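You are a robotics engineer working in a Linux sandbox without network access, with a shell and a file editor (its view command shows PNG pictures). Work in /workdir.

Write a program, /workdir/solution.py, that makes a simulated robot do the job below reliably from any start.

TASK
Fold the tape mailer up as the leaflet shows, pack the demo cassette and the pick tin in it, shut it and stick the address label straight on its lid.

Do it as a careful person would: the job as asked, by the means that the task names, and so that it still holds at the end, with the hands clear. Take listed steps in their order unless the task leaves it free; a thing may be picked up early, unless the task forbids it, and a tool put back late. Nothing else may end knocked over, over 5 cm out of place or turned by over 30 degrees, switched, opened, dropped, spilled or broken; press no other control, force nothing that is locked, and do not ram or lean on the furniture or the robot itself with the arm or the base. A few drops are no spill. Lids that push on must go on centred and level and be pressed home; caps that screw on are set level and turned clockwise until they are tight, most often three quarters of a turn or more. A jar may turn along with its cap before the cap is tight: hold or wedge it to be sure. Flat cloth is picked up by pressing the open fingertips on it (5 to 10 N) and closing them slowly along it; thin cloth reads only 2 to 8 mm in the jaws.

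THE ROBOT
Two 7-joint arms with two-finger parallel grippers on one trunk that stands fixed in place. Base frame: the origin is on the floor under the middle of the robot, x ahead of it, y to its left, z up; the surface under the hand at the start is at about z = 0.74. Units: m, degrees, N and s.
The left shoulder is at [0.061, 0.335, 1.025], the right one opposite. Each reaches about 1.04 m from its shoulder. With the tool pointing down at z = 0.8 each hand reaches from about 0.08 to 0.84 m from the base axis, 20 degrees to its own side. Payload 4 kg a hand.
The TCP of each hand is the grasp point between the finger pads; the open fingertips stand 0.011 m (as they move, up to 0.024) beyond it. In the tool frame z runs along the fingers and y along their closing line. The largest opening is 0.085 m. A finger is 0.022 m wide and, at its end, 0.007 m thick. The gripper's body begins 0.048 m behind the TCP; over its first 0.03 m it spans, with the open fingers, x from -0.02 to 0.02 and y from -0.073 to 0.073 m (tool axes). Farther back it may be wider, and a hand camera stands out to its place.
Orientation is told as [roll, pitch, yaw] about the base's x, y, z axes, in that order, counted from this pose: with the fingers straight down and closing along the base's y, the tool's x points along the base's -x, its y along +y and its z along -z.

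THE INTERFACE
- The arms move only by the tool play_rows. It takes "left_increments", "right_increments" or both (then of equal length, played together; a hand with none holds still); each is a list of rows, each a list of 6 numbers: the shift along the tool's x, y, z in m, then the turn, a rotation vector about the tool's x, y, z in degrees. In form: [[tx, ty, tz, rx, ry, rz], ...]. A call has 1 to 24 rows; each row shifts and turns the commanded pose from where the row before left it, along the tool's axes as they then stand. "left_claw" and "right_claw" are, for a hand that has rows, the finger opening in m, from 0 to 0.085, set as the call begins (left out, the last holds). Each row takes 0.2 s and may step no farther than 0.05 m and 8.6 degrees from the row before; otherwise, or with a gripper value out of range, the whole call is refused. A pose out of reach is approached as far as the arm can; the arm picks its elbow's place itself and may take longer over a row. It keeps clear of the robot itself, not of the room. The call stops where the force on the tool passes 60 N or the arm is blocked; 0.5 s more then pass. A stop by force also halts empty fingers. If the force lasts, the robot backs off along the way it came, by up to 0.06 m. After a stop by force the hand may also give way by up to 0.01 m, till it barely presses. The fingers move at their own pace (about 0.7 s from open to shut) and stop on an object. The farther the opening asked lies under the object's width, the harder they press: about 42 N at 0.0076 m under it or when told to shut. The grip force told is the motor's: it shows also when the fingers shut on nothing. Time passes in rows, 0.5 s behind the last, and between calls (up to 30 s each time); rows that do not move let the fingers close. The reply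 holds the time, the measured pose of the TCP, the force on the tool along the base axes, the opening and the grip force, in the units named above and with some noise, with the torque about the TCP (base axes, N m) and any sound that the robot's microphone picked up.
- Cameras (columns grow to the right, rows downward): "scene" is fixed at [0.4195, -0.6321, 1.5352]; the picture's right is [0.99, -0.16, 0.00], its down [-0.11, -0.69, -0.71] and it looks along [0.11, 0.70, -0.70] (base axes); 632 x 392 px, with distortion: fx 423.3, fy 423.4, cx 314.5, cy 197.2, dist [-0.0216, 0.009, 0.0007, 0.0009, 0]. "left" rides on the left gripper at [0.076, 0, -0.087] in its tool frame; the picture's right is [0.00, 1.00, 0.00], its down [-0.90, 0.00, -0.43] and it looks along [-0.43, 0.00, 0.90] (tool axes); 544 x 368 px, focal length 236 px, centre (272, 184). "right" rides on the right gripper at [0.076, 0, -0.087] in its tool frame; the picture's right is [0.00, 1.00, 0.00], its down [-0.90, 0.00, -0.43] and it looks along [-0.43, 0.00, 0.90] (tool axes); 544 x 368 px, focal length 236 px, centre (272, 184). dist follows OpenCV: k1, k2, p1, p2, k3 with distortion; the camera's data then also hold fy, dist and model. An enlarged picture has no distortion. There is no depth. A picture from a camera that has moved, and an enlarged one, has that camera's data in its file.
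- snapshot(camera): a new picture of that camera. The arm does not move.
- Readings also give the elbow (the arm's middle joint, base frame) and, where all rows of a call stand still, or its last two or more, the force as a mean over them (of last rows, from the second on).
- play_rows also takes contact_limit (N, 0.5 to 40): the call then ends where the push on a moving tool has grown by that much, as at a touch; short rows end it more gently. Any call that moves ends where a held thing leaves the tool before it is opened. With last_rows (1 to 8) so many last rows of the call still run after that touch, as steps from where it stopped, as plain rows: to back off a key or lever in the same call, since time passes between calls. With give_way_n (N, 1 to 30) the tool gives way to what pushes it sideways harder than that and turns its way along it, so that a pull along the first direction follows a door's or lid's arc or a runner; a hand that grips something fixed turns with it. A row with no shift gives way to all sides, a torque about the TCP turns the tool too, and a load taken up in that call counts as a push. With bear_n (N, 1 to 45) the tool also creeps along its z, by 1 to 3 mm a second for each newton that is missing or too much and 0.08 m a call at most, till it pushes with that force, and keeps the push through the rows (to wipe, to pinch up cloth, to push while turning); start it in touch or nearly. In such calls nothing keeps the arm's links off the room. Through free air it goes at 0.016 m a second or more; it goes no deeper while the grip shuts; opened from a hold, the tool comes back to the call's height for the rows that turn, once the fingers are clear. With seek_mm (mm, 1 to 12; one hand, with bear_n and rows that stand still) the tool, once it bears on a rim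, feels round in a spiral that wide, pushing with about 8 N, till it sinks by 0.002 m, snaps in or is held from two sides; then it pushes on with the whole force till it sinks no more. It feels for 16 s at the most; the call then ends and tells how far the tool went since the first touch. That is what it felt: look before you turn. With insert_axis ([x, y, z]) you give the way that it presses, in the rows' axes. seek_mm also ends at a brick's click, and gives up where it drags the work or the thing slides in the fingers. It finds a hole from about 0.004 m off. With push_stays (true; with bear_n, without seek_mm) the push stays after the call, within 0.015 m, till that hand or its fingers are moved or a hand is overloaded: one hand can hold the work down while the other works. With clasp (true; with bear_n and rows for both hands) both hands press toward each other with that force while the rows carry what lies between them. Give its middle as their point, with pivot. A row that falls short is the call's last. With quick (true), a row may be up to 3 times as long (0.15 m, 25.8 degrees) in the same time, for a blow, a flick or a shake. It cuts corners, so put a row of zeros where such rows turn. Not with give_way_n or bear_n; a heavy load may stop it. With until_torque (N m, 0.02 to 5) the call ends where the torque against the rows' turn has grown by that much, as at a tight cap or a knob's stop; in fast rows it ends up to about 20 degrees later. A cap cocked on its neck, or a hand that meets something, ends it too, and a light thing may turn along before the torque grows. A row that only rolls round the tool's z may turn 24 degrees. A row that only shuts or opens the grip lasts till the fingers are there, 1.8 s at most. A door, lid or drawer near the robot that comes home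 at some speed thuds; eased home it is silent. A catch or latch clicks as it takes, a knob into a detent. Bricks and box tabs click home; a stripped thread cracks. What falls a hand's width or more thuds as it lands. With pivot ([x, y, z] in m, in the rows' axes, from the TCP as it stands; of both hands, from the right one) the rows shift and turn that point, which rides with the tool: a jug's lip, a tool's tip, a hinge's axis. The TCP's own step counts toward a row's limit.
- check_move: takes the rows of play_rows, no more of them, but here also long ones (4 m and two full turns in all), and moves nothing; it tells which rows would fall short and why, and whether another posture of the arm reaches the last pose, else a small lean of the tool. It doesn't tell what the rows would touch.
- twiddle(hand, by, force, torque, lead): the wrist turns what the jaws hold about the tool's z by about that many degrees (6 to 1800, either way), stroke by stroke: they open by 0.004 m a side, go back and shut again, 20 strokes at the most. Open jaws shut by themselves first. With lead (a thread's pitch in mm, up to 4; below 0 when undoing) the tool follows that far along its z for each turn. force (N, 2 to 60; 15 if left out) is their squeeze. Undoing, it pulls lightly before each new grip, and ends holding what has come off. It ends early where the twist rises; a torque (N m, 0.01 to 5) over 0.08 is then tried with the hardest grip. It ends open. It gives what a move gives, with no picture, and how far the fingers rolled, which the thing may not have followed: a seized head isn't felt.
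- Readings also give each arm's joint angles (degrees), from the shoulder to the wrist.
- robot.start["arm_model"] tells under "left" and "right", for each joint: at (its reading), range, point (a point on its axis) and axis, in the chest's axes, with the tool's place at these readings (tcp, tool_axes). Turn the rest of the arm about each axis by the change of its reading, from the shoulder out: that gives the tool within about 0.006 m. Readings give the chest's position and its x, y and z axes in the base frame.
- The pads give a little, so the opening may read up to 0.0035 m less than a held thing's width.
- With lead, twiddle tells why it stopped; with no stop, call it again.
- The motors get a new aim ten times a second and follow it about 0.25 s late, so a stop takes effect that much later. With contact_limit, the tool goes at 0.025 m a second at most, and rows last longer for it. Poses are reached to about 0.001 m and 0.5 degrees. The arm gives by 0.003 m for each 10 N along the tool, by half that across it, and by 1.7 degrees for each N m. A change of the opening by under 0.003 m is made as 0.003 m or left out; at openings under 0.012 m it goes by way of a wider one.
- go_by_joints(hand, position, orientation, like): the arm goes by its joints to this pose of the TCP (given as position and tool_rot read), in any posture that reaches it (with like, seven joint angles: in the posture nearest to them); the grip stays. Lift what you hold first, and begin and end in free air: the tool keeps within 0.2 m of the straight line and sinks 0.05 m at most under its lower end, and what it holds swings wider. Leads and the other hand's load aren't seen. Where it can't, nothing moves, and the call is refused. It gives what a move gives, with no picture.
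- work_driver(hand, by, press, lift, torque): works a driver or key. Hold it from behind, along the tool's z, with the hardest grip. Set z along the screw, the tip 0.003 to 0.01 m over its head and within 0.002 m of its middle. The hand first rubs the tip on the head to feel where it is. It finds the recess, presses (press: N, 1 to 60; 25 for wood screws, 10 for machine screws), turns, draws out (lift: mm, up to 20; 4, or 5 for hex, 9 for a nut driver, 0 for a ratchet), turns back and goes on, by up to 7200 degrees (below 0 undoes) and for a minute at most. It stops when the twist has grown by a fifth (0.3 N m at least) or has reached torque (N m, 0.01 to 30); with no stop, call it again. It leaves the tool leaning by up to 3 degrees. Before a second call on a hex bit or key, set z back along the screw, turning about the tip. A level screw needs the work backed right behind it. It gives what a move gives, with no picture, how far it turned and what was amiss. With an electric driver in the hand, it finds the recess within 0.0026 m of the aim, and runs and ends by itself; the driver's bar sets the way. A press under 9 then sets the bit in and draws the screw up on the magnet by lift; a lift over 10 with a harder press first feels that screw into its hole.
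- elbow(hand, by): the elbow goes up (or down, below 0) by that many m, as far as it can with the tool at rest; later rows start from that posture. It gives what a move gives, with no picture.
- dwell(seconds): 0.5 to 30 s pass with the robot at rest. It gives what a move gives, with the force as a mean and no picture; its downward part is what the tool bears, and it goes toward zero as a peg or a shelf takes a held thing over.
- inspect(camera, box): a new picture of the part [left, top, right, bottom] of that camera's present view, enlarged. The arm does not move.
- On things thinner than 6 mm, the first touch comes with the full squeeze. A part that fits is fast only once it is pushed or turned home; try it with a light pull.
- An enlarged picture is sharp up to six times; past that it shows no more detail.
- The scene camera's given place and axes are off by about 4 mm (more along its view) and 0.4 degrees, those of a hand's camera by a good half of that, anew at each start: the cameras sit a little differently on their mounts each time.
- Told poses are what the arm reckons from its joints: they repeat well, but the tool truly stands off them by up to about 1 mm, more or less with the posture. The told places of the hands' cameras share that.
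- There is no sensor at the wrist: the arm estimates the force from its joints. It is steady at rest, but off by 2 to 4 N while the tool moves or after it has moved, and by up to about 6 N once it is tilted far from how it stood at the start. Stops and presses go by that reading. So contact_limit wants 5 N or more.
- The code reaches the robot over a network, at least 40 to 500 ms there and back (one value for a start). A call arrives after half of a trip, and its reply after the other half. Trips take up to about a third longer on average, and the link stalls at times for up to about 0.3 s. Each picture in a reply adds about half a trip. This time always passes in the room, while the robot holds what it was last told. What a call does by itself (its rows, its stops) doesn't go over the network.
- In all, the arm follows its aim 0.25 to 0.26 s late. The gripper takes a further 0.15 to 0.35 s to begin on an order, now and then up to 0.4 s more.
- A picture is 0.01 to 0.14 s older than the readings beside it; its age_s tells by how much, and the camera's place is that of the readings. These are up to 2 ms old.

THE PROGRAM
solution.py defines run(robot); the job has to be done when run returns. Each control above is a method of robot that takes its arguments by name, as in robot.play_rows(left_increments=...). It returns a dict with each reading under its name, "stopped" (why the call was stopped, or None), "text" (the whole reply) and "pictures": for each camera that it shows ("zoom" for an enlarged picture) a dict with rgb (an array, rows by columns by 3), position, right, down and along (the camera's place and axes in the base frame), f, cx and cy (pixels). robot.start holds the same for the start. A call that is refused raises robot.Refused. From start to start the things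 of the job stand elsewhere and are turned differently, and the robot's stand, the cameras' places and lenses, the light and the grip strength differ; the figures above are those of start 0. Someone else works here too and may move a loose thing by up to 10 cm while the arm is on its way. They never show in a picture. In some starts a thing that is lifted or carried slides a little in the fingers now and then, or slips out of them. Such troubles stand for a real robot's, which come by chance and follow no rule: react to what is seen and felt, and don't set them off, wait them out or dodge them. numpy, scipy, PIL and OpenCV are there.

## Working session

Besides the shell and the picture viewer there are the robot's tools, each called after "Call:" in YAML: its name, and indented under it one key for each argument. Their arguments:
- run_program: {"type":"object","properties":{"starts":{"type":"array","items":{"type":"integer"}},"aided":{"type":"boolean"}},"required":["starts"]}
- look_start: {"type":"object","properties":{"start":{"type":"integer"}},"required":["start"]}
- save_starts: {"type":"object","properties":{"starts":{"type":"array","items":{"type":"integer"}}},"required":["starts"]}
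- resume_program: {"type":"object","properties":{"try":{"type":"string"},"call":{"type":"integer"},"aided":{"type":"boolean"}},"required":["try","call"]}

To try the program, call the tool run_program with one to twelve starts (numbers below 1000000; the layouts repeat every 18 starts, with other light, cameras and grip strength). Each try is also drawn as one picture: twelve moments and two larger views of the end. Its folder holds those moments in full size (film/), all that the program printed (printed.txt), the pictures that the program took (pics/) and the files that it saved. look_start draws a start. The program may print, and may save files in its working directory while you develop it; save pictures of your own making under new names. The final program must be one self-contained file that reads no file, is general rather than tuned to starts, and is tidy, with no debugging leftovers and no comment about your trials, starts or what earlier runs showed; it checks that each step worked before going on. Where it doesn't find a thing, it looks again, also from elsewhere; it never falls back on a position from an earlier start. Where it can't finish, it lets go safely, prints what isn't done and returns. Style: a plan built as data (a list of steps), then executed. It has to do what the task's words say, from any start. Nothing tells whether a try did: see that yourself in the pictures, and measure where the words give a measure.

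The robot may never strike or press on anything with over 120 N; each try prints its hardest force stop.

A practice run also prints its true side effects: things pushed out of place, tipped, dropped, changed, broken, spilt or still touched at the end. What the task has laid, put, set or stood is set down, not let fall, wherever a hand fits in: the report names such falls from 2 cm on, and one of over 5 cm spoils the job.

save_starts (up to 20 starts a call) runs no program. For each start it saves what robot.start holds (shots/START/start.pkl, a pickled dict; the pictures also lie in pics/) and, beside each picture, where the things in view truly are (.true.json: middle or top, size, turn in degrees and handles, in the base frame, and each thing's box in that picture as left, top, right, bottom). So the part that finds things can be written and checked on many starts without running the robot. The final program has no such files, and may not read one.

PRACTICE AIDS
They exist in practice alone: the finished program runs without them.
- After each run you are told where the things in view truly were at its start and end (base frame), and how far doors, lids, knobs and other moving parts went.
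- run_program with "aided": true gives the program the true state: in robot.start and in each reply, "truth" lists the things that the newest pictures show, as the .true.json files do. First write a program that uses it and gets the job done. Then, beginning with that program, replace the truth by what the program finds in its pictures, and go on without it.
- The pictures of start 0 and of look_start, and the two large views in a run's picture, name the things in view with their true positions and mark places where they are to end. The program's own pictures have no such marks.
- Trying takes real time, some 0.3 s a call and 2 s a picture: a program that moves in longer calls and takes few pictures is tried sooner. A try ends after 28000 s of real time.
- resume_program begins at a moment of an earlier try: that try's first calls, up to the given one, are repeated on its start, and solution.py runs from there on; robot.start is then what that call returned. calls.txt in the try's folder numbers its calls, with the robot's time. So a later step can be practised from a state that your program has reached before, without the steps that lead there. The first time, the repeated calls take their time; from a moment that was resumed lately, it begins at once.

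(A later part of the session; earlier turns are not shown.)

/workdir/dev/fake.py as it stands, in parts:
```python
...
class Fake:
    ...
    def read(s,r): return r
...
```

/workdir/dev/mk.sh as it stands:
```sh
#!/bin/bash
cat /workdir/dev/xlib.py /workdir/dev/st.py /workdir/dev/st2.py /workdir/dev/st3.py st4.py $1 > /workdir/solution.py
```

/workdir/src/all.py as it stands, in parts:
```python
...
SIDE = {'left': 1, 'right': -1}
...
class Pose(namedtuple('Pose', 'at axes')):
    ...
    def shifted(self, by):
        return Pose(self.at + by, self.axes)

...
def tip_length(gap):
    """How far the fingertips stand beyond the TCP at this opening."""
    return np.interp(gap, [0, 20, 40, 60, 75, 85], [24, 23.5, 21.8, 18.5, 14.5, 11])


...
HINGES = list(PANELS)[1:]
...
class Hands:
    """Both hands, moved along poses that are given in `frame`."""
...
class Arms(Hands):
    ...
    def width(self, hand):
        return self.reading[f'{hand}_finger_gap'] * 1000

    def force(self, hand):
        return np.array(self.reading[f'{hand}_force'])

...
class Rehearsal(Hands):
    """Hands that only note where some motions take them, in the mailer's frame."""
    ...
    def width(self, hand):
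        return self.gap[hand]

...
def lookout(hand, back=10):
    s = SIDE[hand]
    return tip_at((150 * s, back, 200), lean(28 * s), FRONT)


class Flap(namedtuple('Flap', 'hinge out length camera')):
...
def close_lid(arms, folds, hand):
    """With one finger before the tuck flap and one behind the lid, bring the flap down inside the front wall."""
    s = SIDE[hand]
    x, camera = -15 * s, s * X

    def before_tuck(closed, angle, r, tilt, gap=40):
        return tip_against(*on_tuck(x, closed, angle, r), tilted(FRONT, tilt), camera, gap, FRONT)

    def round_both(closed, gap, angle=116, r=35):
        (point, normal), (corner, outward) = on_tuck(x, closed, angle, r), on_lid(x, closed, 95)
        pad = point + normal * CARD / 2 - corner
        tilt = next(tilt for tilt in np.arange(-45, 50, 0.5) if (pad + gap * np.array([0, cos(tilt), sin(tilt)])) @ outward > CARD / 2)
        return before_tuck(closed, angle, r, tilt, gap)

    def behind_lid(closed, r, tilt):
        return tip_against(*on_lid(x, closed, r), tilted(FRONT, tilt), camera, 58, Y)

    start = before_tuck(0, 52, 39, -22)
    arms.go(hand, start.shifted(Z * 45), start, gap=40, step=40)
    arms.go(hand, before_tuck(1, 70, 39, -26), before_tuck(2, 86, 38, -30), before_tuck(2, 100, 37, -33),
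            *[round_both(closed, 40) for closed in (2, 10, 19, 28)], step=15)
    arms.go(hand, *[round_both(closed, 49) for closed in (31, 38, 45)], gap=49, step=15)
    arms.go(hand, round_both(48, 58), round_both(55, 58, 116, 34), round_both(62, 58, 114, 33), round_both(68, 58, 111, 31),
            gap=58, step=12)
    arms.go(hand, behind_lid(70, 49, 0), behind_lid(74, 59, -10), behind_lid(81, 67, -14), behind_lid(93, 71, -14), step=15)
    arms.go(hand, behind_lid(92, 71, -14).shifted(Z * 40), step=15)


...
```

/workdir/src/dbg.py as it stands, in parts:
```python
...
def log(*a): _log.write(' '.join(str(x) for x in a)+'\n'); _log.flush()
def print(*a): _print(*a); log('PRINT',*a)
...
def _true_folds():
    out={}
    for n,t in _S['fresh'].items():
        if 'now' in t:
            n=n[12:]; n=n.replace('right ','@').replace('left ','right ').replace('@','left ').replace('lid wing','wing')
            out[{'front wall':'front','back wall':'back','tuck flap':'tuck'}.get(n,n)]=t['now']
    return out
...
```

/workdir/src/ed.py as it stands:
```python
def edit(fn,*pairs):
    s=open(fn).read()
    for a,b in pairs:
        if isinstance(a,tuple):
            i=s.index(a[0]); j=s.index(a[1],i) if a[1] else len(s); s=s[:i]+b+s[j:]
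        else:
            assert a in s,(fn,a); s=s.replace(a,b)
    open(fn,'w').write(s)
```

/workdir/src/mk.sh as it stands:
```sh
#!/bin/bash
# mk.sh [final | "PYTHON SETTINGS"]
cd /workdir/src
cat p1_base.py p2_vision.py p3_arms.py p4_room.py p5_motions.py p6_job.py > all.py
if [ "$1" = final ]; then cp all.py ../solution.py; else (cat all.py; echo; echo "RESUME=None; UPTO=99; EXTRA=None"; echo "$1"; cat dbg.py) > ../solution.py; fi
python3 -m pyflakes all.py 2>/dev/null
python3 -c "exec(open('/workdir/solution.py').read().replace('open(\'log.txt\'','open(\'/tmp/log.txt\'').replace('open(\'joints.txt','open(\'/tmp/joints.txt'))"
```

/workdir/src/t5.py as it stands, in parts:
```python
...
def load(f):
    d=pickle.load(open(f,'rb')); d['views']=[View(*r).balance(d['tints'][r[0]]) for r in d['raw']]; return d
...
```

View /workdir/runs/110_start231/film.png

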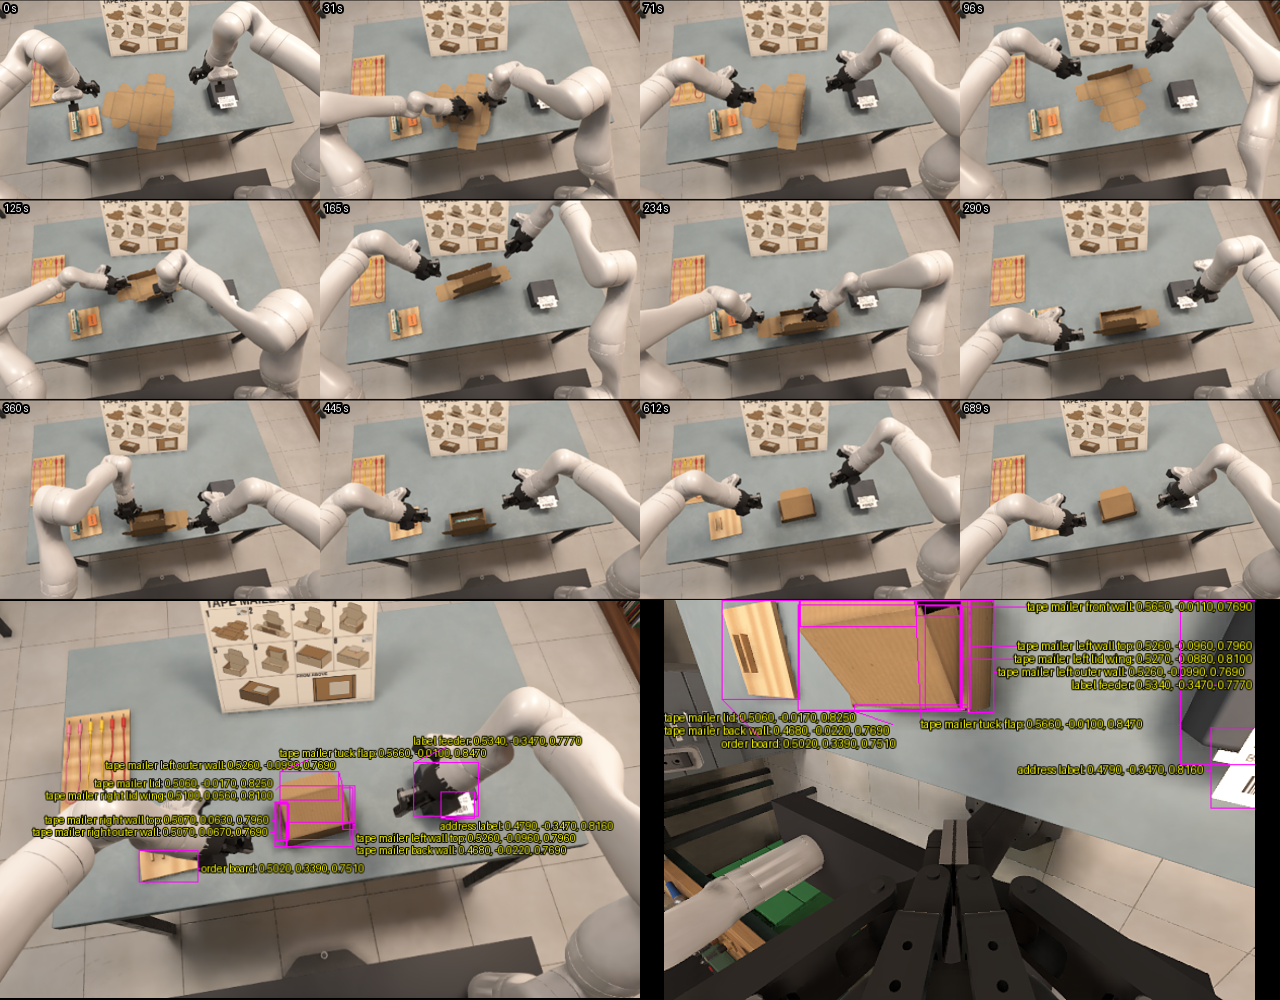

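```bash
cd /workdir/runs; for d in 110_* 102_* 097_*; do echo -n "$d: "; sed -n '/STEP 13/,/STEP 15/p' $d/log.txt 2>/dev/null | grep -E 'TEXT|look|STEP 14' | sed -E 's/ +/ /g; s/\(right hand\): the held thing.*//; s/TEXT//; s/stopped in//; s/STEP 14 shut the lid//; s/t=[0-9/]*//; s/look#[0-9]* c[0-9]* q[0-9.]*//; s/err \[[^]]*\] [-0-9.]*//' | tr '\n' '|' | cut -c1-260; echo; done; awk '$1>=394 && $1<=425' 110_start231/joints.txt | cut -d' ' -f1,3,14-30,17-
```

```text
110_start212:   (471 -37 98) fron? back=91/? tuck=66/?| call 398 |  407  row 4 |  (472 -37 98) fron? back=92/? lid=86/? tuck=90/?|

110_start222:   (507 24 106) fron? back=91/?|  (506 25 106) fron? back=91/? tuck=61/?| call 430 |  (506 25 106) fron? back=92/? lid=88/? tuck=88/?|

110_start223:   (520 49 98) fron? back=91/?|  (520 48 98) fron? back=91/? tuck=62/?| call 407 |  416  row 3 |  (520 47 98) fron? back=92/? lid=88/? tuck=88/?|

110_start224:   (544 -12 90) fron? back=90/? tuck=60/?| call 427 |  (545 -12 90) fron? back=91/? lid=86/? tuck=89/?|

110_start225:   (508 31 98) fron? back=89/? tuck=63/?| call 379 |  388  row 3 |  (508 31 98) fron? back=91/? lid=90/? tuck=88/?|

110_start226:   (544 24 90) fron? back=90/? tuck=62/?| call 435 |  444  row 4 |  (545 24 91) fron? back=92/? lid=88/? tuck=88/?|

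110_start227:   (506 23 97) fron? back=90/? tuck=64/?| call 410 |  419  row 4 |  (507 22 98) fron? back=91/? lid=89/? tuck=87/?|

110_start228:   (556 -60 98) fron? back=91/?|  (555 -60 98) fron? back=90/? tuck=63/?| call 424 |  433  row 3 |  (555 -60 98) fron? back=91/? lid=87/? tuck=89/?|

110_start229:   (495 -36 98) fron? back=91/?|  (495 -35 98) fron? back=90/? tuck=62/?| call 445 |  (495 -34 99) fron? back=92/? lid=88/? tuck=88/?|

110_start230:   (473 -39 98) fron? back=90/? tuck=65/?| call 401 |  410  row 4 |  (473 -40 99) fron? back=91/? lid=89/? tuck=88/?|

110_start231:   (520 -13 98) fron? back=90/? tuck=63/?| call 393 |  402  row 6 |  406  row 3 |  (513 -15 94) fron? back=91/? lid=52/? tuck=55/?|  (515 -16 95) fron? back=91/? lid=51/? tuck=55/?|  (516 -17 97) fron? back=91/? lid=52/? tuck=55/?|

110_start234:   (508 36 99) fron? back=90/? tuck=62/?| call 403 |  412  row 3 |  (508 37 99) fron? back=92/? lid=90/? tuck=86/?|

102_start115:   (507 61 98)  fron? back=90/? tuck=62/62 Linner=91/88 Lwing=87/83 RbackE=84/89| call 435 |  (509 53 99)  fron? back=92/? lid=90/? tuck=88/? Linner=91/88 RfrontE=82/89 RbackE=84/89 Rtop=90/94 Rinner=91/86|

102_start123:   (519 -10 98)  fron? back=90/? tuck=65/65 LbackE=84/89 Linner=91/88 Lwing=90/85 RbackE=83/89 Rinner=91/88| call 393 |  402  row 4 |  (519 -13 99)  fron? back=91/? lid=89/? tuck=88/? LfrontE=84/89 LbackE=84/89 RbackE=84/90 Rtop=90/92 Rinner=91/87 Rwing=86/89|

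102_start129:   (495 -87 98)  fron? back=90/? tuck=63/65 LbackE=87/89 Lwing=89/86 RbackE=84/89 Rtop=90/87 Rwing=88/85| call 425 |  434  row 3 |  (496 -86 99)  fron? back=92/? lid=87/? tuck=88/? LfrontE=86/89 LbackE=87/89 RbackE=84/89 Rtop=90/93 Rinner=91/86|

102_start131:   (507 51 99)  fron? back=91/? tuck=64/64 Ltop=90/92 Linner=91/87 RbackE=84/89 Rinner=91/88 Rwing=87/84| call 395 |  404  row 4 |  (508 51 99)  fron? back=92/? lid=90/? tuck=88/? LfrontE=84/89 Ltop=90/92 Linner=91/87 Lwing=85/89 RfrontE=83/89 RbackE=84/89 Rinn

102_start134:   (543 -13 90)  fron? back=90/? tuck=61/62 Ltop=90/93 Linner=91/86 Lwing=89/84 RbackE=83/89 Rtop=90/86 Rwing=91/86| call 418 |  427  row 4 |  (547 -13 92)  fron? back=92/? lid=90/? tuck=88/? LfrontE=84/89 Ltop=90/93 Linner=91/87 RbackE=83/90|

102_start138: 
102_start139:   (496 -37 98)  fron? back=91/? Rwing=91/85|  (496 -37 98)  fron? back=91/? tuck=64/63 Ltop=90/94 Linner=91/86 RbackE=84/89 Rwing=90/85| call 420 |  429  row 4 |  (496 -35 98)  fron? back=92/? lid=90/? tuck=86/? LfrontE=83/89 Ltop=90/94 Linner=91/86 RbackE=84/

102_start154:   (543 13 90)  fron? back=90/? tuck=64/63 LbackE=85/89 Linner=91/87 Lwing=90/85 RbackE=84/89 Rtop=90/87 Rwing=90/86| call 410 |  419  row 4 |  (543 13 91)  fron? back=92/? lid=91/? tuck=85/? LfrontE=85/89 LbackE=85/89 Linner=91/87 RfrontE=83/89 RbackE=85/89 Rt

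102_start162:   (507 37 98)  fron? back=91/? tuck=63/64 Ltop=90/94 Linner=91/86 RbackE=84/89 Rinner=91/88| call 390 |  399  row 4 |  (508 37 99)  fron? back=92/? lid=88/? tuck=88/? LfrontE=82/89 Ltop=90/94 Linner=91/86 Lwing=85/89 RbackE=84/90 Rtop=89/92 Rinner=91/87|

102_start180:   (426 94 91)  fron? back=90/? tuck=62/63 LbackE=85/89 Ltop=90/93 Linner=91/86 RbackE=84/89 Rwing=89/86| call 368 |  (483 36 106)  fron? back=91/? Linner=91/88 RbackE=84/89 Rwing=89/86|  390  row 4 |  (485 38 107)  fron? back=91/? lid=88/? tuck=88/? LfrontE=83

102_start182:   (458 108 106)  fron? back=90/? tuck=63/63 LbackE=85/89 Ltop=90/93 Linner=91/87 Lwing=86/83 RbackE=83/89 Rinner=91/88| call 391 |  400  row 4 |  (458 106 106)  fron? back=91/? lid=87/? tuck=89/? LbackE=85/89 Linner=91/87 RfrontE=83/89 RbackE=83/89 Rinner=91/8

102_start188:   (544 -25 98)  fron? back=91/? lid=-3/-0 tuck=63/64 LbackE=85/89 Ltop=90/93 Linner=91/86 RbackE=84/89 Rwing=90/86| call 411 |  420  row 4 |  (545 -25 99)  fron? back=92/? lid=88/? tuck=88/? LfrontE=82/89 LbackE=85/89 Ltop=90/93 Linner=91/87 Lwing=84/89 RbackE

097_start100:   (543 12 90)  fron? back=90/? tuck=63/64 LbackE=84/89 RbackE=84/89 Rwing=87/84| call 411 |  (544 12 91)  fron? back=92/? lid=88/? tuck=88/? LfrontE=85/89 LbackE=84/89 Lwing=86/89 RfrontE=83/89 RbackE=84/89|

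097_start103:   (495 -38 98)  fron? back=91/? LbackE=87/89 Lwing=89/85 Rtop=90/82 Rinner=91/97 Rwing=89/85|  (495 -37 98)  fron? back=91/? tuck=64/64 LbackE=87/89 Lwing=89/85 RbackE=84/89 Rtop=90/82 Rinner=91/97 Rwing=89/85| call 409 |  418  row 4 |  (496 -37 99)  fron? bac

097_start63:   (506 36 98)  fron? back=90/? tuck=63/63 RbackE=84/89 Rtop=90/80 Rinner=91/100| call 384 |  393  row 4 |  (507 36 98)  fron? back=91/? lid=89/? tuck=87/? LfrontE=83/89 RbackE=84/89 Rtop=90/78 Rinner=91/101|

097_start64:   (544 13 91)  fron? back=90/? tuck=63/64 RbackE=84/89 Rtop=90/79 Rinner=91/100 Rwing=90/86| call 415 |  (545 14 92)  fron? back=92/? lid=89/? tuck=87/? LfrontE=84/89 RbackE=84/89 Rtop=90/78 Rinner=91/101|

097_start69:   (518 -12 98)  fron? back=90/? tuck=63/63 LbackE=85/89 Ltop=90/87 Lwing=82/86 RbackE=84/89 Rtop=90/84 Rinner=91/95| call 385 |  394  row 3 |  (519 -13 99)  fron? back=92/? lid=88/? tuck=88/? LfrontE=82/89 LbackE=85/89 Ltop=90/87 Lwing=82/89 RbackE=84/89 Rtop=

097_start71:   (506 34 98)  fron? back=90/? tuck=64/64 Linner=91/87 RbackE=84/89 Rtop=90/83 Rinner=91/96 Rwing=88/86| call 385 |  (506 34 98)  fron? back=91/? lid=89/? tuck=87/? LfrontE=83/89 Linner=91/87 RbackE=84/89 Rtop=90/82 Rinner=91/98|

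097_start72:   (507 37 98)  fron? back=90/? tuck=63/64 Ltop=90/87 Lwing=87/84 RbackE=84/89 Rtop=90/86| call 382 |  391  row 3 |  (509 37 99)  fron? back=92/? lid=87/? tuck=89/? LfrontE=85/89 Ltop=90/87 RfrontE=83/89 RbackE=84/89 Rtop=90/85 Rinner=91/94 Rwing=86/89|

097_start77:   (448 120 106)  fron? back=90/? tuck=63/63 Lwing=88/85 RbackE=84/89 Rtop=89/81 Rinner=91/98 Rwing=88/85| call 404 |  413  row 3 |  (448 120 107)  fron? back=92/? lid=89/? tuck=87/? LfrontE=85/89 RbackE=84/89 Rtop=89/80 Rinner=91/100|

097_start78:   (508 36 106)  fron? back=91/? Rwing=89/85|  (507 36 106)  fron? back=91/? tuck=63/64 RbackE=84/89 Rwing=90/85| call 422 |  431  row 4 |  (508 36 106)  fron? back=92/? lid=90/? tuck=88/? LfrontE=85/89 Lwing=86/89 RfrontE=84/89 RbackE=84/89|

097_start80:   (556 -28 98)  fron? back=91/? lid=-3/-0 tuck=64/64 RbackE=85/89 Rwing=89/86| call 410 |  419  row 4 |  (556 -27 98)  fron? back=92/? lid=89/? tuck=87/? LfrontE=86/89 RbackE=84/89|

097_start84:   (568 -73 106)  fron? back=90/? LbackE=87/89 Rtop=90/84 Rinner=91/95|  (568 -73 106)  fron? back=90/? tuck=64/64 LbackE=87/89 RbackE=84/89 Rtop=90/84 Rinner=91/95 Rwing=89/86| call 409 |  418  row 3 |  (568 -73 107)  fron? back=92/? lid=89/? tuck=87/? LfrontE

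097_start85:   (496 -37 98)  fron? back=91/? RbackE=84/89 Rtop=90/83 Rinner=91/96 Rwing=91/85|  (496 -37 98)  fron? back=90/? tuck=63/63 RbackE=84/89 Rtop=90/83 Rinner=91/96 Rwing=91/85| call 403 |  412  row 3 |  (495 -35 99)  fron? back=92/? lid=90/? tuck=86/? LfrontE=85/

394 hold_corner 505 94 805 1 22 1 103 -32 63 24 216 -334 1416 454 -183 962
395 hold_corner 503 96 795 1 22 0 103 -32 63 24 216 -334 1416 454 -183 962
398 close_lid 503 96 795 85 34 59 104 -30 40 -97 88 -91 1370 470 -4 932
399 close_lid 503 96 795 62 45 44 83 -32 60 -94 208 -69 1320 511 2 877
400 close_lid 503 96 795 58 49 42 78 -33 64 -94 237 -63 1298 522 4 855
401 close_lid 503 96 795 49 58 37 61 -34 80 -96 303 -65 1244 531 5 829
402 close_lid 503 96 797 61 49 42 86 -35 46 -92 222 -56 1300 556 9 836
403 recover 503 96 795 61 49 42 86 -35 46 -92 222 -56 1300 556 9 837
404 close_lid 503 96 795 60 50 41 85 -36 46 -92 228 -53 1294 560 9 827
405 close_lid 503 96 795 61 47 43 84 -33 49 -94 217 -61 1308 563 8 863
406 press_lid 502 95 797 52 53 39 72 -33 66 -93 273 -67 1274 552 -8 833
407 recover 502 96 795 52 53 39 72 -33 66 -93 273 -67 1275 552 -8 834
408 press_lid 502 96 795 52 53 39 72 -33 66 -93 273 -66 1274 552 -8 834
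409 press_lid 502 96 795 52 53 39 73 -34 64 -92 274 -66 1273 554 -7 825
410 press_lid 502 96 795 52 53 39 72 -33 66 -93 273 -67 1275 552 -7 833
411 press_lid 502 96 795 52 49 40 68 -30 73 -95 262 -80 1297 552 -7 891
412 seat_side 500 96 795 31 56 17 61 -17 81 -6 362 -157 1261 552 -92 831
413 seat_side 500 96 795 31 55 16 63 -17 78 -6 361 -157 1262 551 -93 822
414 seat_side 500 96 795 31 55 16 63 -17 78 -6 362 -158 1262 551 -93 821
415 seat_side 500 97 795 31 56 16 61 -16 81 -6 362 -157 1261 551 -92 830
416 seat_side 501 95 795 29 55 16 51 -16 91 -8 363 -166 1266 569 -85 890
417 let_go 504 95 803 29 55 16 51 -16 92 -8 363 -166 1266 569 -85 890
418 let_go 504 95 803 29 55 16 51 -16 92 -8 363 -166 1266 569 -85 890
419 let_go 497 144 868 29 55 16 51 -16 92 -8 363 -166 1266 569 -85 890
420 travel 486 146 960 7 31 9 88 -35 70 24 275 -308 1386 532 -173 962
423 travel 407 134 962 6 22 9 104 -34 65 28 215 -318 1416 453 -186 962
```

```bash
cd /workdir; sed -n '388,406p' runs/110_start231/calls.txt | tr '\n' ';'; tail -3 runs/110_start231/calls.txt; python3 -c "
import pickle;print(pickle.load(open('runs/110_start231/state14.pkl','rb'))['calls'])"; for r in 223 225 231 224; do echo $r; grep -E 'close_lid|recover|press_lid' runs/110_start$r/joints.txt | tail -14 | awk '{print $1,$3,$14,$15,$16,"|",$27,$28,$29}' | tr '\n' ';'; echo; done
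```

```text
388 570.2 s play_rows;389 570.3 s snapshot;390 570.4 s snapshot;391 572.4 s play_rows;392 572.5 s snapshot;393 572.6 s snapshot;394 575.2 s play_rows;395 577.1 s play_rows;396 577.2 s snapshot;397 577.3 s snapshot;398 581.0 s play_rows;399 583.6 s play_rows;400 584.9 s play_rows;401 586.3 s play_rows;402 588.4 s play_rows;403 589.4 s play_rows;404 590.2 s play_rows;405 591.3 s play_rows;406 593.3 s play_rows;479 688.5 s play_rows
480 688.6 s snapshot
481 688.7 s snapshot
393
223
412 close_lid 502 155 795 | 472 56 931;413 close_lid 502 155 795 | 513 62 874;414 close_lid 502 155 795 | 524 63 852;415 close_lid 502 155 795 | 534 65 828;416 close_lid 502 155 796 | 543 66 834;417 recover 502 155 794 | 543 66 834;418 close_lid 502 155 794 | 563 69 822;419 close_lid 502 155 795 | 563 69 863;420 press_lid 502 155 794 | 553 52 832;421 press_lid 502 155 795 | 552 51 818;422 press_lid 502 155 794 | 552 52 832;423 press_lid 501 155 794 | 552 52 890;
225
384 close_lid 490 139 794 | 460 40 929;385 close_lid 490 139 794 | 500 47 872;386 close_lid 490 139 794 | 511 48 852;387 close_lid 490 139 794 | 520 50 826;388 close_lid 490 139 796 | 533 50 834;389 recover 490 139 794 | 532 50 834;390 close_lid 490 139 794 | 550 53 821;391 close_lid 490 139 794 | 550 54 861;392 press_lid 490 139 794 | 540 36 830;393 press_lid 490 139 794 | 539 36 818;394 press_lid 490 139 794 | 540 37 831;395 press_lid 490 139 794 | 540 37 889;
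231
436 press_lid 502 93 795 | 544 -12 832;437 press_lid 502 93 795 | 546 -12 825;438 press_lid 502 93 795 | 545 -12 832;439 press_lid 502 93 795 | 545 -12 890;458 close_lid 502 93 795 | 467 -5 932;459 close_lid 502 93 795 | 508 -0 874;460 close_lid 502 93 795 | 519 0 853;461 close_lid 502 93 795 | 529 2 828;462 close_lid 502 93 795 | 558 4 828;463 close_lid 502 93 795 | 558 4 864;464 press_lid 501 93 795 | 548 -12 834;465 press_lid 501 93 795 | 549 -12 825;466 press_lid 501 93 795 | 547 -12 834;467 press_lid 501 93 795 | 548 -12 892;
224
432 close_lid 543 97 796 | 498 4 931;433 close_lid 542 97 796 | 540 3 875;434 close_lid 542 97 796 | 549 3 852;435 close_lid 542 97 796 | 560 3 828;436 close_lid 543 97 796 | 590 2 823;437 close_lid 543 97 796 | 590 3 864;438 press_lid 543 97 796 | 578 -13 833;439 press_lid 543 97 796 | 577 -13 818;440 press_lid 543 97 796 | 578 -13 833;441 press_lid 543 97 796 | 579 -13 892;
```

```bash
cd /workdir/runs/110_start231; ls pics | grep png | awk -F_ '$1>=420 && $1<=476' | tr '\n' ' '; python3 - <<'EOF'
from PIL import Image, ImageDraw
import glob,os
ps=[p for p in sorted(glob.glob('pics/*.png')) if 425<=int(os.path.basename(p).split('_')[0])<=472 and 'scene' not in p][:12]
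W=Image.new('RGB',(544*3,368*((len(ps)+2)//3)))
for k,p in enumerate(ps):
    im=Image.open(p).convert('RGB').resize((544,368)); ImageDraw.Draw(im).text((3,3),p,fill='yellow'); W.paste(im,(k%3*544,k//3*368))
W.save('/tmp/m.png')
EOF
```

```text
422_left.png 423_right.png 433_left.png 434_right.png 436_left.png 437_right.png 440_left.png 441_right.png 467_left.png 468_right.png 470_left.png 471_right.png 474_left.png 475_right.png 
```

View /tmp/m.png

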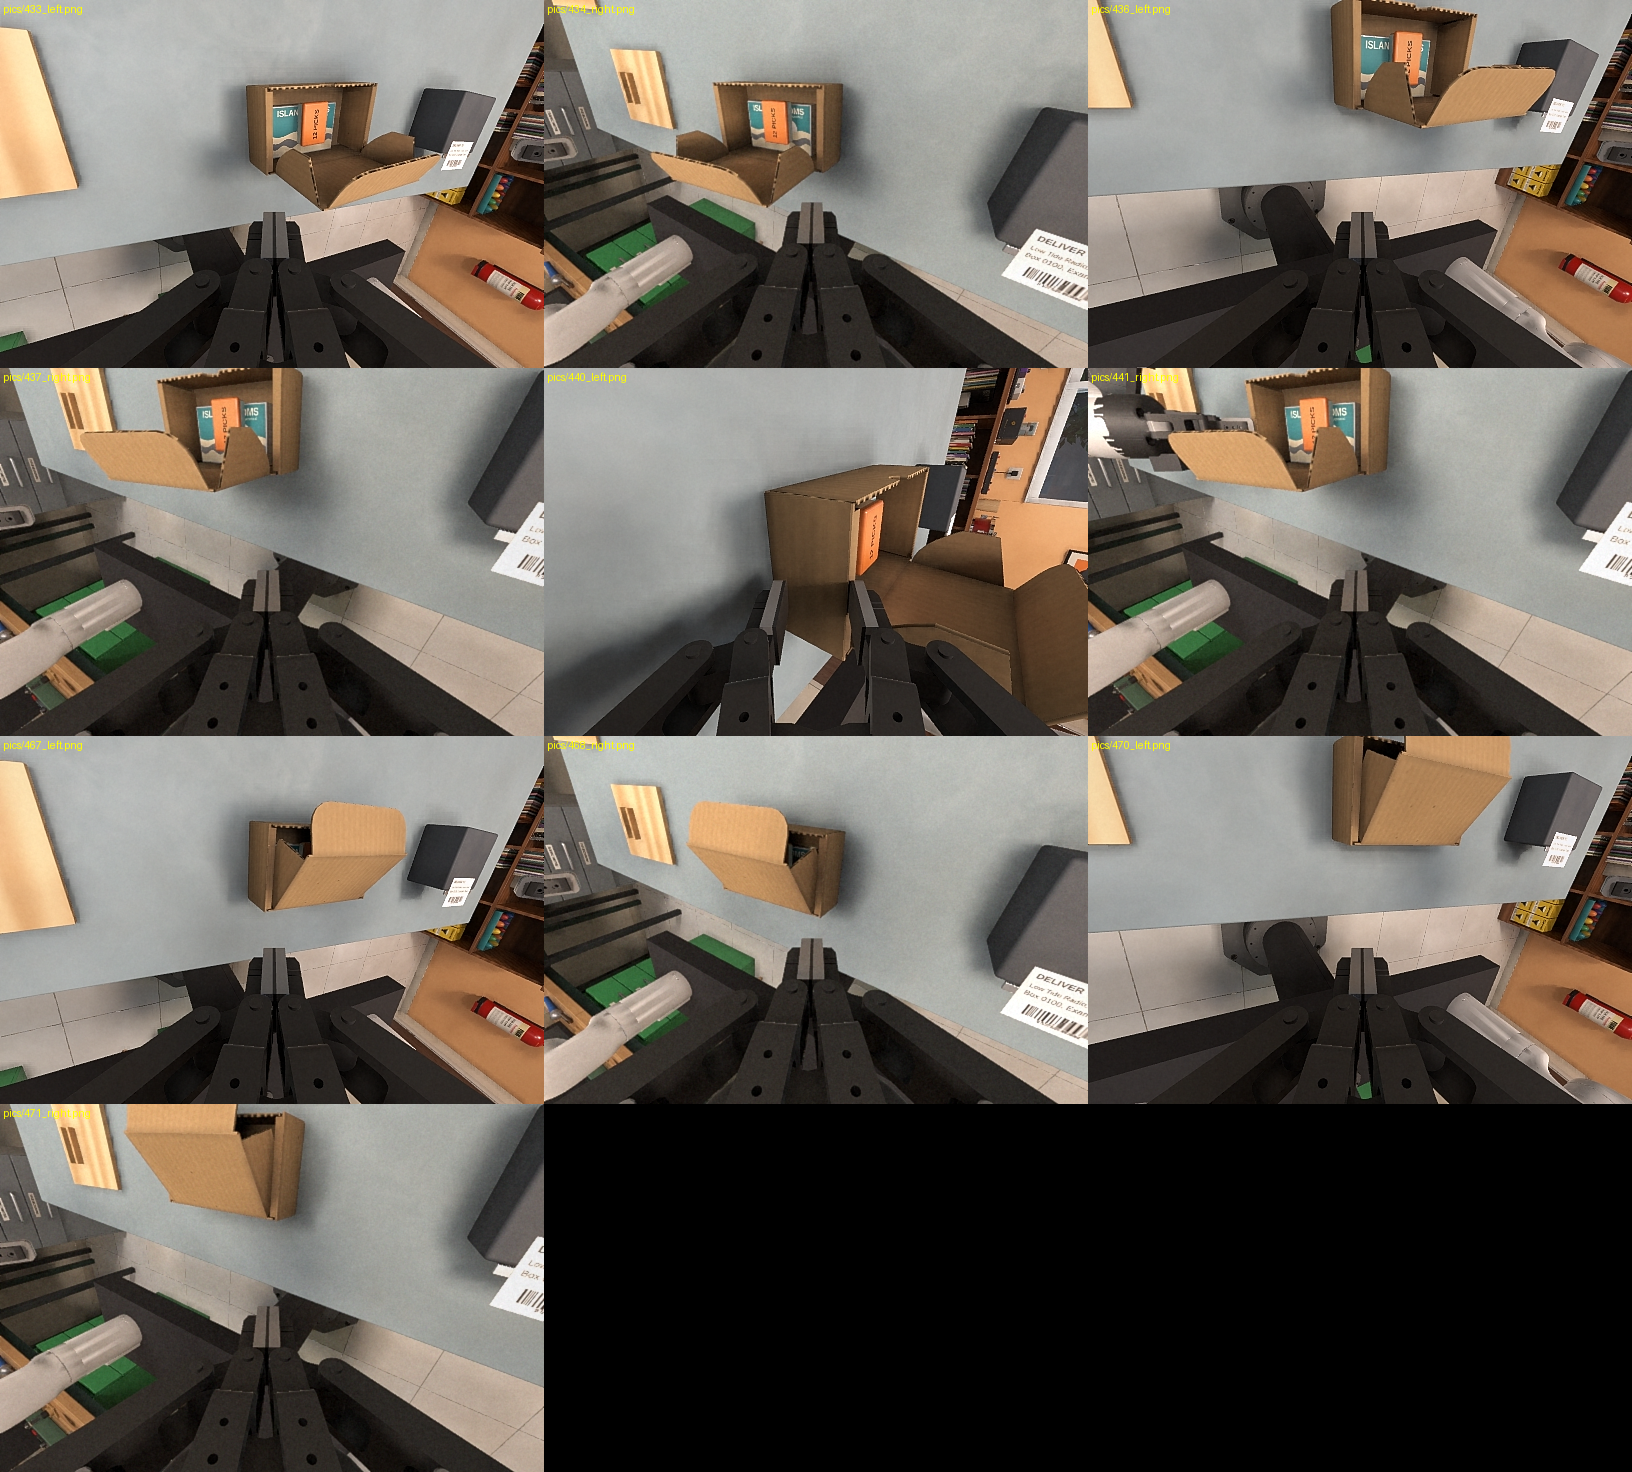

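```bash
cd /workdir/src; cat > /tmp/e.py <<'EOF'
from ed import edit
edit('p5_motions.py',
('''    start = before_tuck(0, 52, 39, -22)
    arms.go(hand, start.shifted(Z * 45), start, gap=40, step=40)
    arms.go(hand, before_tuck(1, 70, 39, -26), before_tuck(2, 86, 38, -30), before_tuck(2, 100, 37, -33),
            *[round_both(closed, 40) for closed in (2, 10, 19, 28)], step=15)
    arms.go(hand, *[round_both(closed, 49) for closed in (31, 38, 45)], gap=49, step=15)
''','''    ajar = folds['back'] + folds['lid'] - 90
    if ajar < 20:
        start = before_tuck(0, 52, 39, -22)
        arms.go(hand, start.shifted(Z * 45), start, gap=40, step=40)
        arms.go(hand, before_tuck(1, 70, 39, -26), before_tuck(2, 86, 38, -30), before_tuck(2, 100, 37, -33),
                *[round_both(closed, 40) for closed in (2, 10, 19, 28)], step=15)
        arms.go(hand, *[round_both(closed, 49) for closed in (31, 38, 45)], gap=49, step=15)
    else:                                    # a lid whose flap has missed the box springs half open
        path = [round_both(closed, 58, angle, 35) for closed, angle in np.linspace((ajar, folds['tuck']), (48, 116), 6)]
        arms.go(hand, path[0].shifted(Z * 60), path[0].shifted(Z * 10), gap=58, step=40)
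        arms.go(hand, *path[:-1], step=10)
'''))
EOF
PYTHONPATH=. python3 /tmp/e.py
cat > /tmp/inst.py <<'EOF'
_go=Hands.go
def go(s,*a,**k):
    _go(s,*a,**k)
    if isinstance(s,Arms) and sys._getframe(1).f_code.co_name=='close_lid':
        _S['fresh']={}
        for cam in ('scene','left'): s.robot.snapshot(camera=cam)
        m=_S['fresh'].get('tape mailer')
        log('   truth',_S['calls'],{h:round(v) for h,v in _true_folds().items() if h in('lid','tuck','front','back','left wing','right wing')},m and (m['centre'],m['yaw']),'w %.1f'%s.width('right'),'F',s.force('right'),s.force('left'))
Hands.go=go
EOF
./mk.sh "RESUME=('110_start231',14); UPTO=14
$(cat /tmp/inst.py)"
python3 - <<'EOF'
exec(open('/workdir/src/all.py').read())
np.set_printoptions(precision=1,suppress=True)
folds=dict.fromkeys(HINGES,90.); folds.update(lid=52,back=91,tuck=55)
r=Rehearsal([partial(close_lid,hand='right')],folds,{h:lookout(h) for h in SIDE})
for p,g in r.poses[3:]:
    t=p.at+p.axes[:,2]*tip_length(g); y=p.axes[:,1]*np.sign(p.axes[1,1])
    print(g,(t-y*g/2)[1:],(t+y*g/2)[1:],'%.0f'%np.degrees(np.arctan2(p.axes[1,2],-p.axes[2,2])))
EOF
```

```text
58 [-44.6 181.8] [  4.8 168.5] -10
58 [-54.  172.8] [  1.3 163.1] -9
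58 [-61.1 164.1] [ -3.5 157.6] -6
58 [-61.1 139.1] [ -3.5 132.6] -6
58 [-61.1 114.1] [ -3.5 107.6] -6
58 [-61.1 104.1] [-3.5 97.6] -6
58 [-57.6  99.1] [ 0.3 96.1] -3
58 [-52.9  94.7] [ 5.1 93.6] -1
58 [-47.1  91. ] [10.9 90. ] -1
58 [-40.4  88.4] [17.5 85.3] -3
58 [-33.   86.9] [24.5 79.8] -7
58 [-36.   77.7] [22.  76.7] -1
58 [-39.   68.4] [18.7 73.9] 6
58 [-41.5  61.2] [15.6 71.3] 10
58 [-55.2  74.5] [ 2.8 74.5] 0
58 [-65.1  84.1] [-8.  74.1] -10
58 [-73.8  82.9] [-17.5  68.9] -14
58 [-78.9  70.1] [-22.7  56. ] -14
58 [-78.9  90.6] [-22.7  76.6] -14
58 [-78.9 111.2] [-22.7  97.2] -14
```

Call:
resume_program:
  try: "110_start231"
  call: 393
  aided: true

```text
start 231: the program ran to its end; ended at 616 s after 42 calls; force stops 0; side effects: none; picture: runs/111_start231/film.png
truly, at the start (base frame, m): tape mailer middle [0.524, 0.007, 0.741], turned -16.0 degrees; demo cassette middle [0.5, 0.369, 0.786], turned 5.0 degrees; tape mailer inside top [0.525, 0.011, 0.743], turned -16.0 degrees; pick tin middle [0.505, 0.299, 0.76], turned 5.0 degrees; address label middle [0.479, -0.347, 0.816], turned -90.0 degrees; order board middle [0.502, 0.339, 0.751], turned 5.0 degrees; tape mailer tuck flap middle [0.586, 0.221, 0.741], turned to -0.0 degrees (shut 90.0, open 0.0); tape mailer left lid wing middle [0.478, 0.179, 0.741], turned to 0.0 degrees (shut 90.0, open 0.0); tape mailer lid middle [0.566, 0.153, 0.741], turned to -0.0 degrees (shut 90.0, open 0.0); label feeder middle [0.534, -0.347, 0.777], turned -90.0 degrees; tape mailer left back ear middle [0.448, 0.108, 0.741], turned to 0.0 degrees (shut 90.0, open 0.0); tape mailer back wall middle [0.545, 0.081, 0.741], turned to -0.0 degrees (shut 90.0, open 0.0); tape mailer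 right lid wing middle [0.654, 0.127, 0.741], turned to 0.0 degrees (shut 90.0, open 0.0); tape mailer front wall middle [0.503, -0.066, 0.741], turned to 0.0 degrees (shut 90.0, open 0.0); tape mailer right front ear middle [0.6, -0.093, 0.741], turned to -0.0 degrees (shut 90.0, open 0.0); tape mailer left front ear middle [0.406, -0.037, 0.741], turned to -0.0 degrees (shut 90.0, open 0.0)
truly, at the end (base frame, m): address label middle [0.479, -0.347, 0.816], turned -90.0 degrees; tape mailer right wall top middle [0.508, 0.067, 0.796], turned to 90.8 degrees (shut 90.0, open 0.0); tape mailer left wall top middle [0.536, -0.091, 0.796], turned to 90.7 degrees (shut 90.0, open 0.0); tape mailer right lid wing middle [0.508, 0.059, 0.775], turned to 88.8 degrees (shut 90.0, open 0.0); tape mailer right outer wall middle [0.507, 0.071, 0.769], turned to 89.5 degrees (shut 90.0, open 0.0); tape mailer left lid wing middle [0.534, -0.083, 0.775], turned to 88.9 degrees (shut 90.0, open 0.0); tape mailer right inner wall middle [0.509, 0.063, 0.77], turned to 88.5 degrees (shut 90.0, open 0.0); tape mailer left outer wall middle [0.537, -0.094, 0.769], turned to 89.5 degrees (shut 90.0, open 0.0); tape mailer left inner wall middle [0.535, -0.087, 0.77], turned to 88.6 degrees (shut 90.0, open 0.0); tape mailer lid middle [0.521, -0.012, 0.794], turned to 91.5 degrees (shut 90.0, open 0.0); tape mailer back wall middle [0.474, -0.02, 0.769], turned to 91.1 degrees (shut 90.0, open 0.0); label feeder middle [0.534, -0.347, 0.777], turned -90.0 degrees; tape mailer tuck flap middle [0.568, -0.004, 0.768], turned to 88.0 degrees (shut 90.0, open 0.0); tape mailer front wall middle [0.571, -0.003, 0.769], turned to 89.3 degrees (shut 90.0, open 0.0); order board middle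 [0.502, 0.339, 0.751], turned 5.0 degrees
truly, parts that move: tape mailer tuck flap turns from 90 (shut) to 0 (open) degrees: -0 at the start, -0 to 114.6 on the way, 88 at the end; tape mailer left lid wing turns from 90 (shut) to 0 (open) degrees: 0 at the start, 0 to 151.4 on the way, 88.9 at the end; tape mailer lid turns from 90 (shut) to 0 (open) degrees: -0 at the start, -4.3 to 91.5 on the way, 91.5 at the end; tape mailer left back ear turns from 90 (shut) to 0 (open) degrees: 0 at the start, -24.3 to 166.3 on the way, 89.4 at the end; tape mailer back wall turns from 90 (shut) to 0 (open) degrees: -0 at the start, -0 to 146.9 on the way, 91.1 at the end; tape mailer right lid wing turns from 90 (shut) to 0 (open) degrees: 0 at the start, 0 to 149.1 on the way, 88.8 at the end; tape mailer front wall turns from 90 (shut) to 0 (open) degrees: 0 at the start, 0 to 146 on the way, 89.3 at the end; tape mailer right front ear turns from 90 (shut) to 0 (open) degrees: -0 at the start, -27 to 149.8 on the way, 89.4 at the end
Gave up (practice stop). Not done: stick the label on
```

```bash
cd /workdir/runs/111_start231; cut -c1-260 log.txt; awk '{print $1,$3,$14,$15,$16,"|",$27,$28,$29}' joints.txt | tr '\n' ';'; ls pics | grep png | tr '\n' ' '
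```

```text
STEP 14 shut the lid call 393 t=573/1201
  play c393 cost 0.03
  glance#35 c397 q0.87 (519 -12 98) err [0.9 1. ] 0.2 LfrontE=83/89 Lwing=90/84
   truth 400 {'tuck': 63, 'left wing': 84, 'lid': -1, 'back': 89, 'front': 90, 'right wing': 85} ([0.52, -0.013, 0.741], 98.0) w 40.0 F [-0.3 -0.5  1.1] [ 2.7 -1.2 18.7]
   truth 403 {'tuck': 114, 'lid': 22, 'left wing': 84, 'right wing': 85, 'back': 91, 'front': 90} ([0.52, -0.013, 0.741], 98.0) w 40.8 F [0.5 0.2 5. ] [ 2.6 -1.3 18.7]
   truth 406 {'tuck': 115, 'lid': 36, 'left wing': 86, 'right wing': 86, 'front': 90, 'back': 91} ([0.52, -0.013, 0.741], 98.0) w 49.9 F [ 0.2 -0.2  6.1] [ 2.7 -1.3 18.6]
   truth 409 {'tuck': 114, 'lid': 55, 'left wing': 88, 'front': 90, 'back': 91, 'right wing': 88} ([0.52, -0.013, 0.741], 98.0) w 60.5 F [-1.5 -1.1  6.8] [ 2.1 -1.8 19.2]
   TEXT 410 stopped in row 4 (right hand): the held thing left the tool; the commanded pose is now the measured one
   truth 414 {'left wing': 89, 'lid': 91, 'tuck': 89, 'front': 89, 'back': 91, 'right wing': 89} ([0.523, -0.012, 0.741], 100.0) w 57.9 F [ 0.  -0.7  2.4] [ 3.5 -1.6 20.8]
   truth 417 {'left wing': 89, 'lid': 91, 'tuck': 89, 'front': 89, 'back': 91, 'right wing': 89} ([0.522, -0.012, 0.741], 100.0) w 57.9 F [ 1.8 -0.7 -0.6] [ 3.4 -1.4 21. ]
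   hold r F [ 0.8  0.2 25.7] aim off [ -1.4   6.6 -15.9]
  look#36 c435 q0.99 (522 -12 100) err [0.4 0.3] 0.2 front=88/89 back=92/91 lid=86/92 tuck=90/88 LfrontE=83/89
PRINT Gave up (practice stop). Not done: stick the label on
END call 435 real 1304
394 hold_corner 504 95 804 | 453 -184 962;395 hold_corner 503 96 795 | 453 -183 962;398 close_lid 503 96 795 | 470 -4 933;401 close_lid 503 96 796 | 511 3 876;404 close_lid 503 96 796 | 522 4 856;407 close_lid 503 95 795 | 530 6 829;410 close_lid 503 95 797 | 545 8 838;411 recover 503 96 795 | 545 8 838;412 close_lid 503 96 795 | 563 9 823;415 close_lid 503 96 795 | 562 8 863;418 press_lid 503 96 795 | 553 -7 833;419 press_lid 503 96 795 | 552 -8 819;420 press_lid 503 96 795 | 552 -8 833;421 press_lid 503 96 795 | 551 -7 890;422 seat_side 503 96 795 | 549 -88 831;423 seat_side 503 96 795 | 548 -88 824;424 seat_side 503 96 795 | 548 -88 824;425 seat_side 503 96 795 | 550 -88 831;426 seat_side 503 96 795 | 569 -85 890;427 let_go 504 95 803 | 568 -85 890;428 let_go 504 95 803 | 568 -85 890;429 let_go 497 144 868 | 568 -85 890;430 travel 486 146 960 | 531 -173 962;433 travel 408 134 962 | 453 -184 962;438_right.png 441_left.png 442_right.png 445_scene.png 446_left.png 448_scene.png 449_left.png 451_scene.png 452_left.png 454_scene.png 455_left.png 459_scene.png 460_left.png 462_scene.png 463_left.png 477_left.png 478_right.png 480_left.png 481_right.png 
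```

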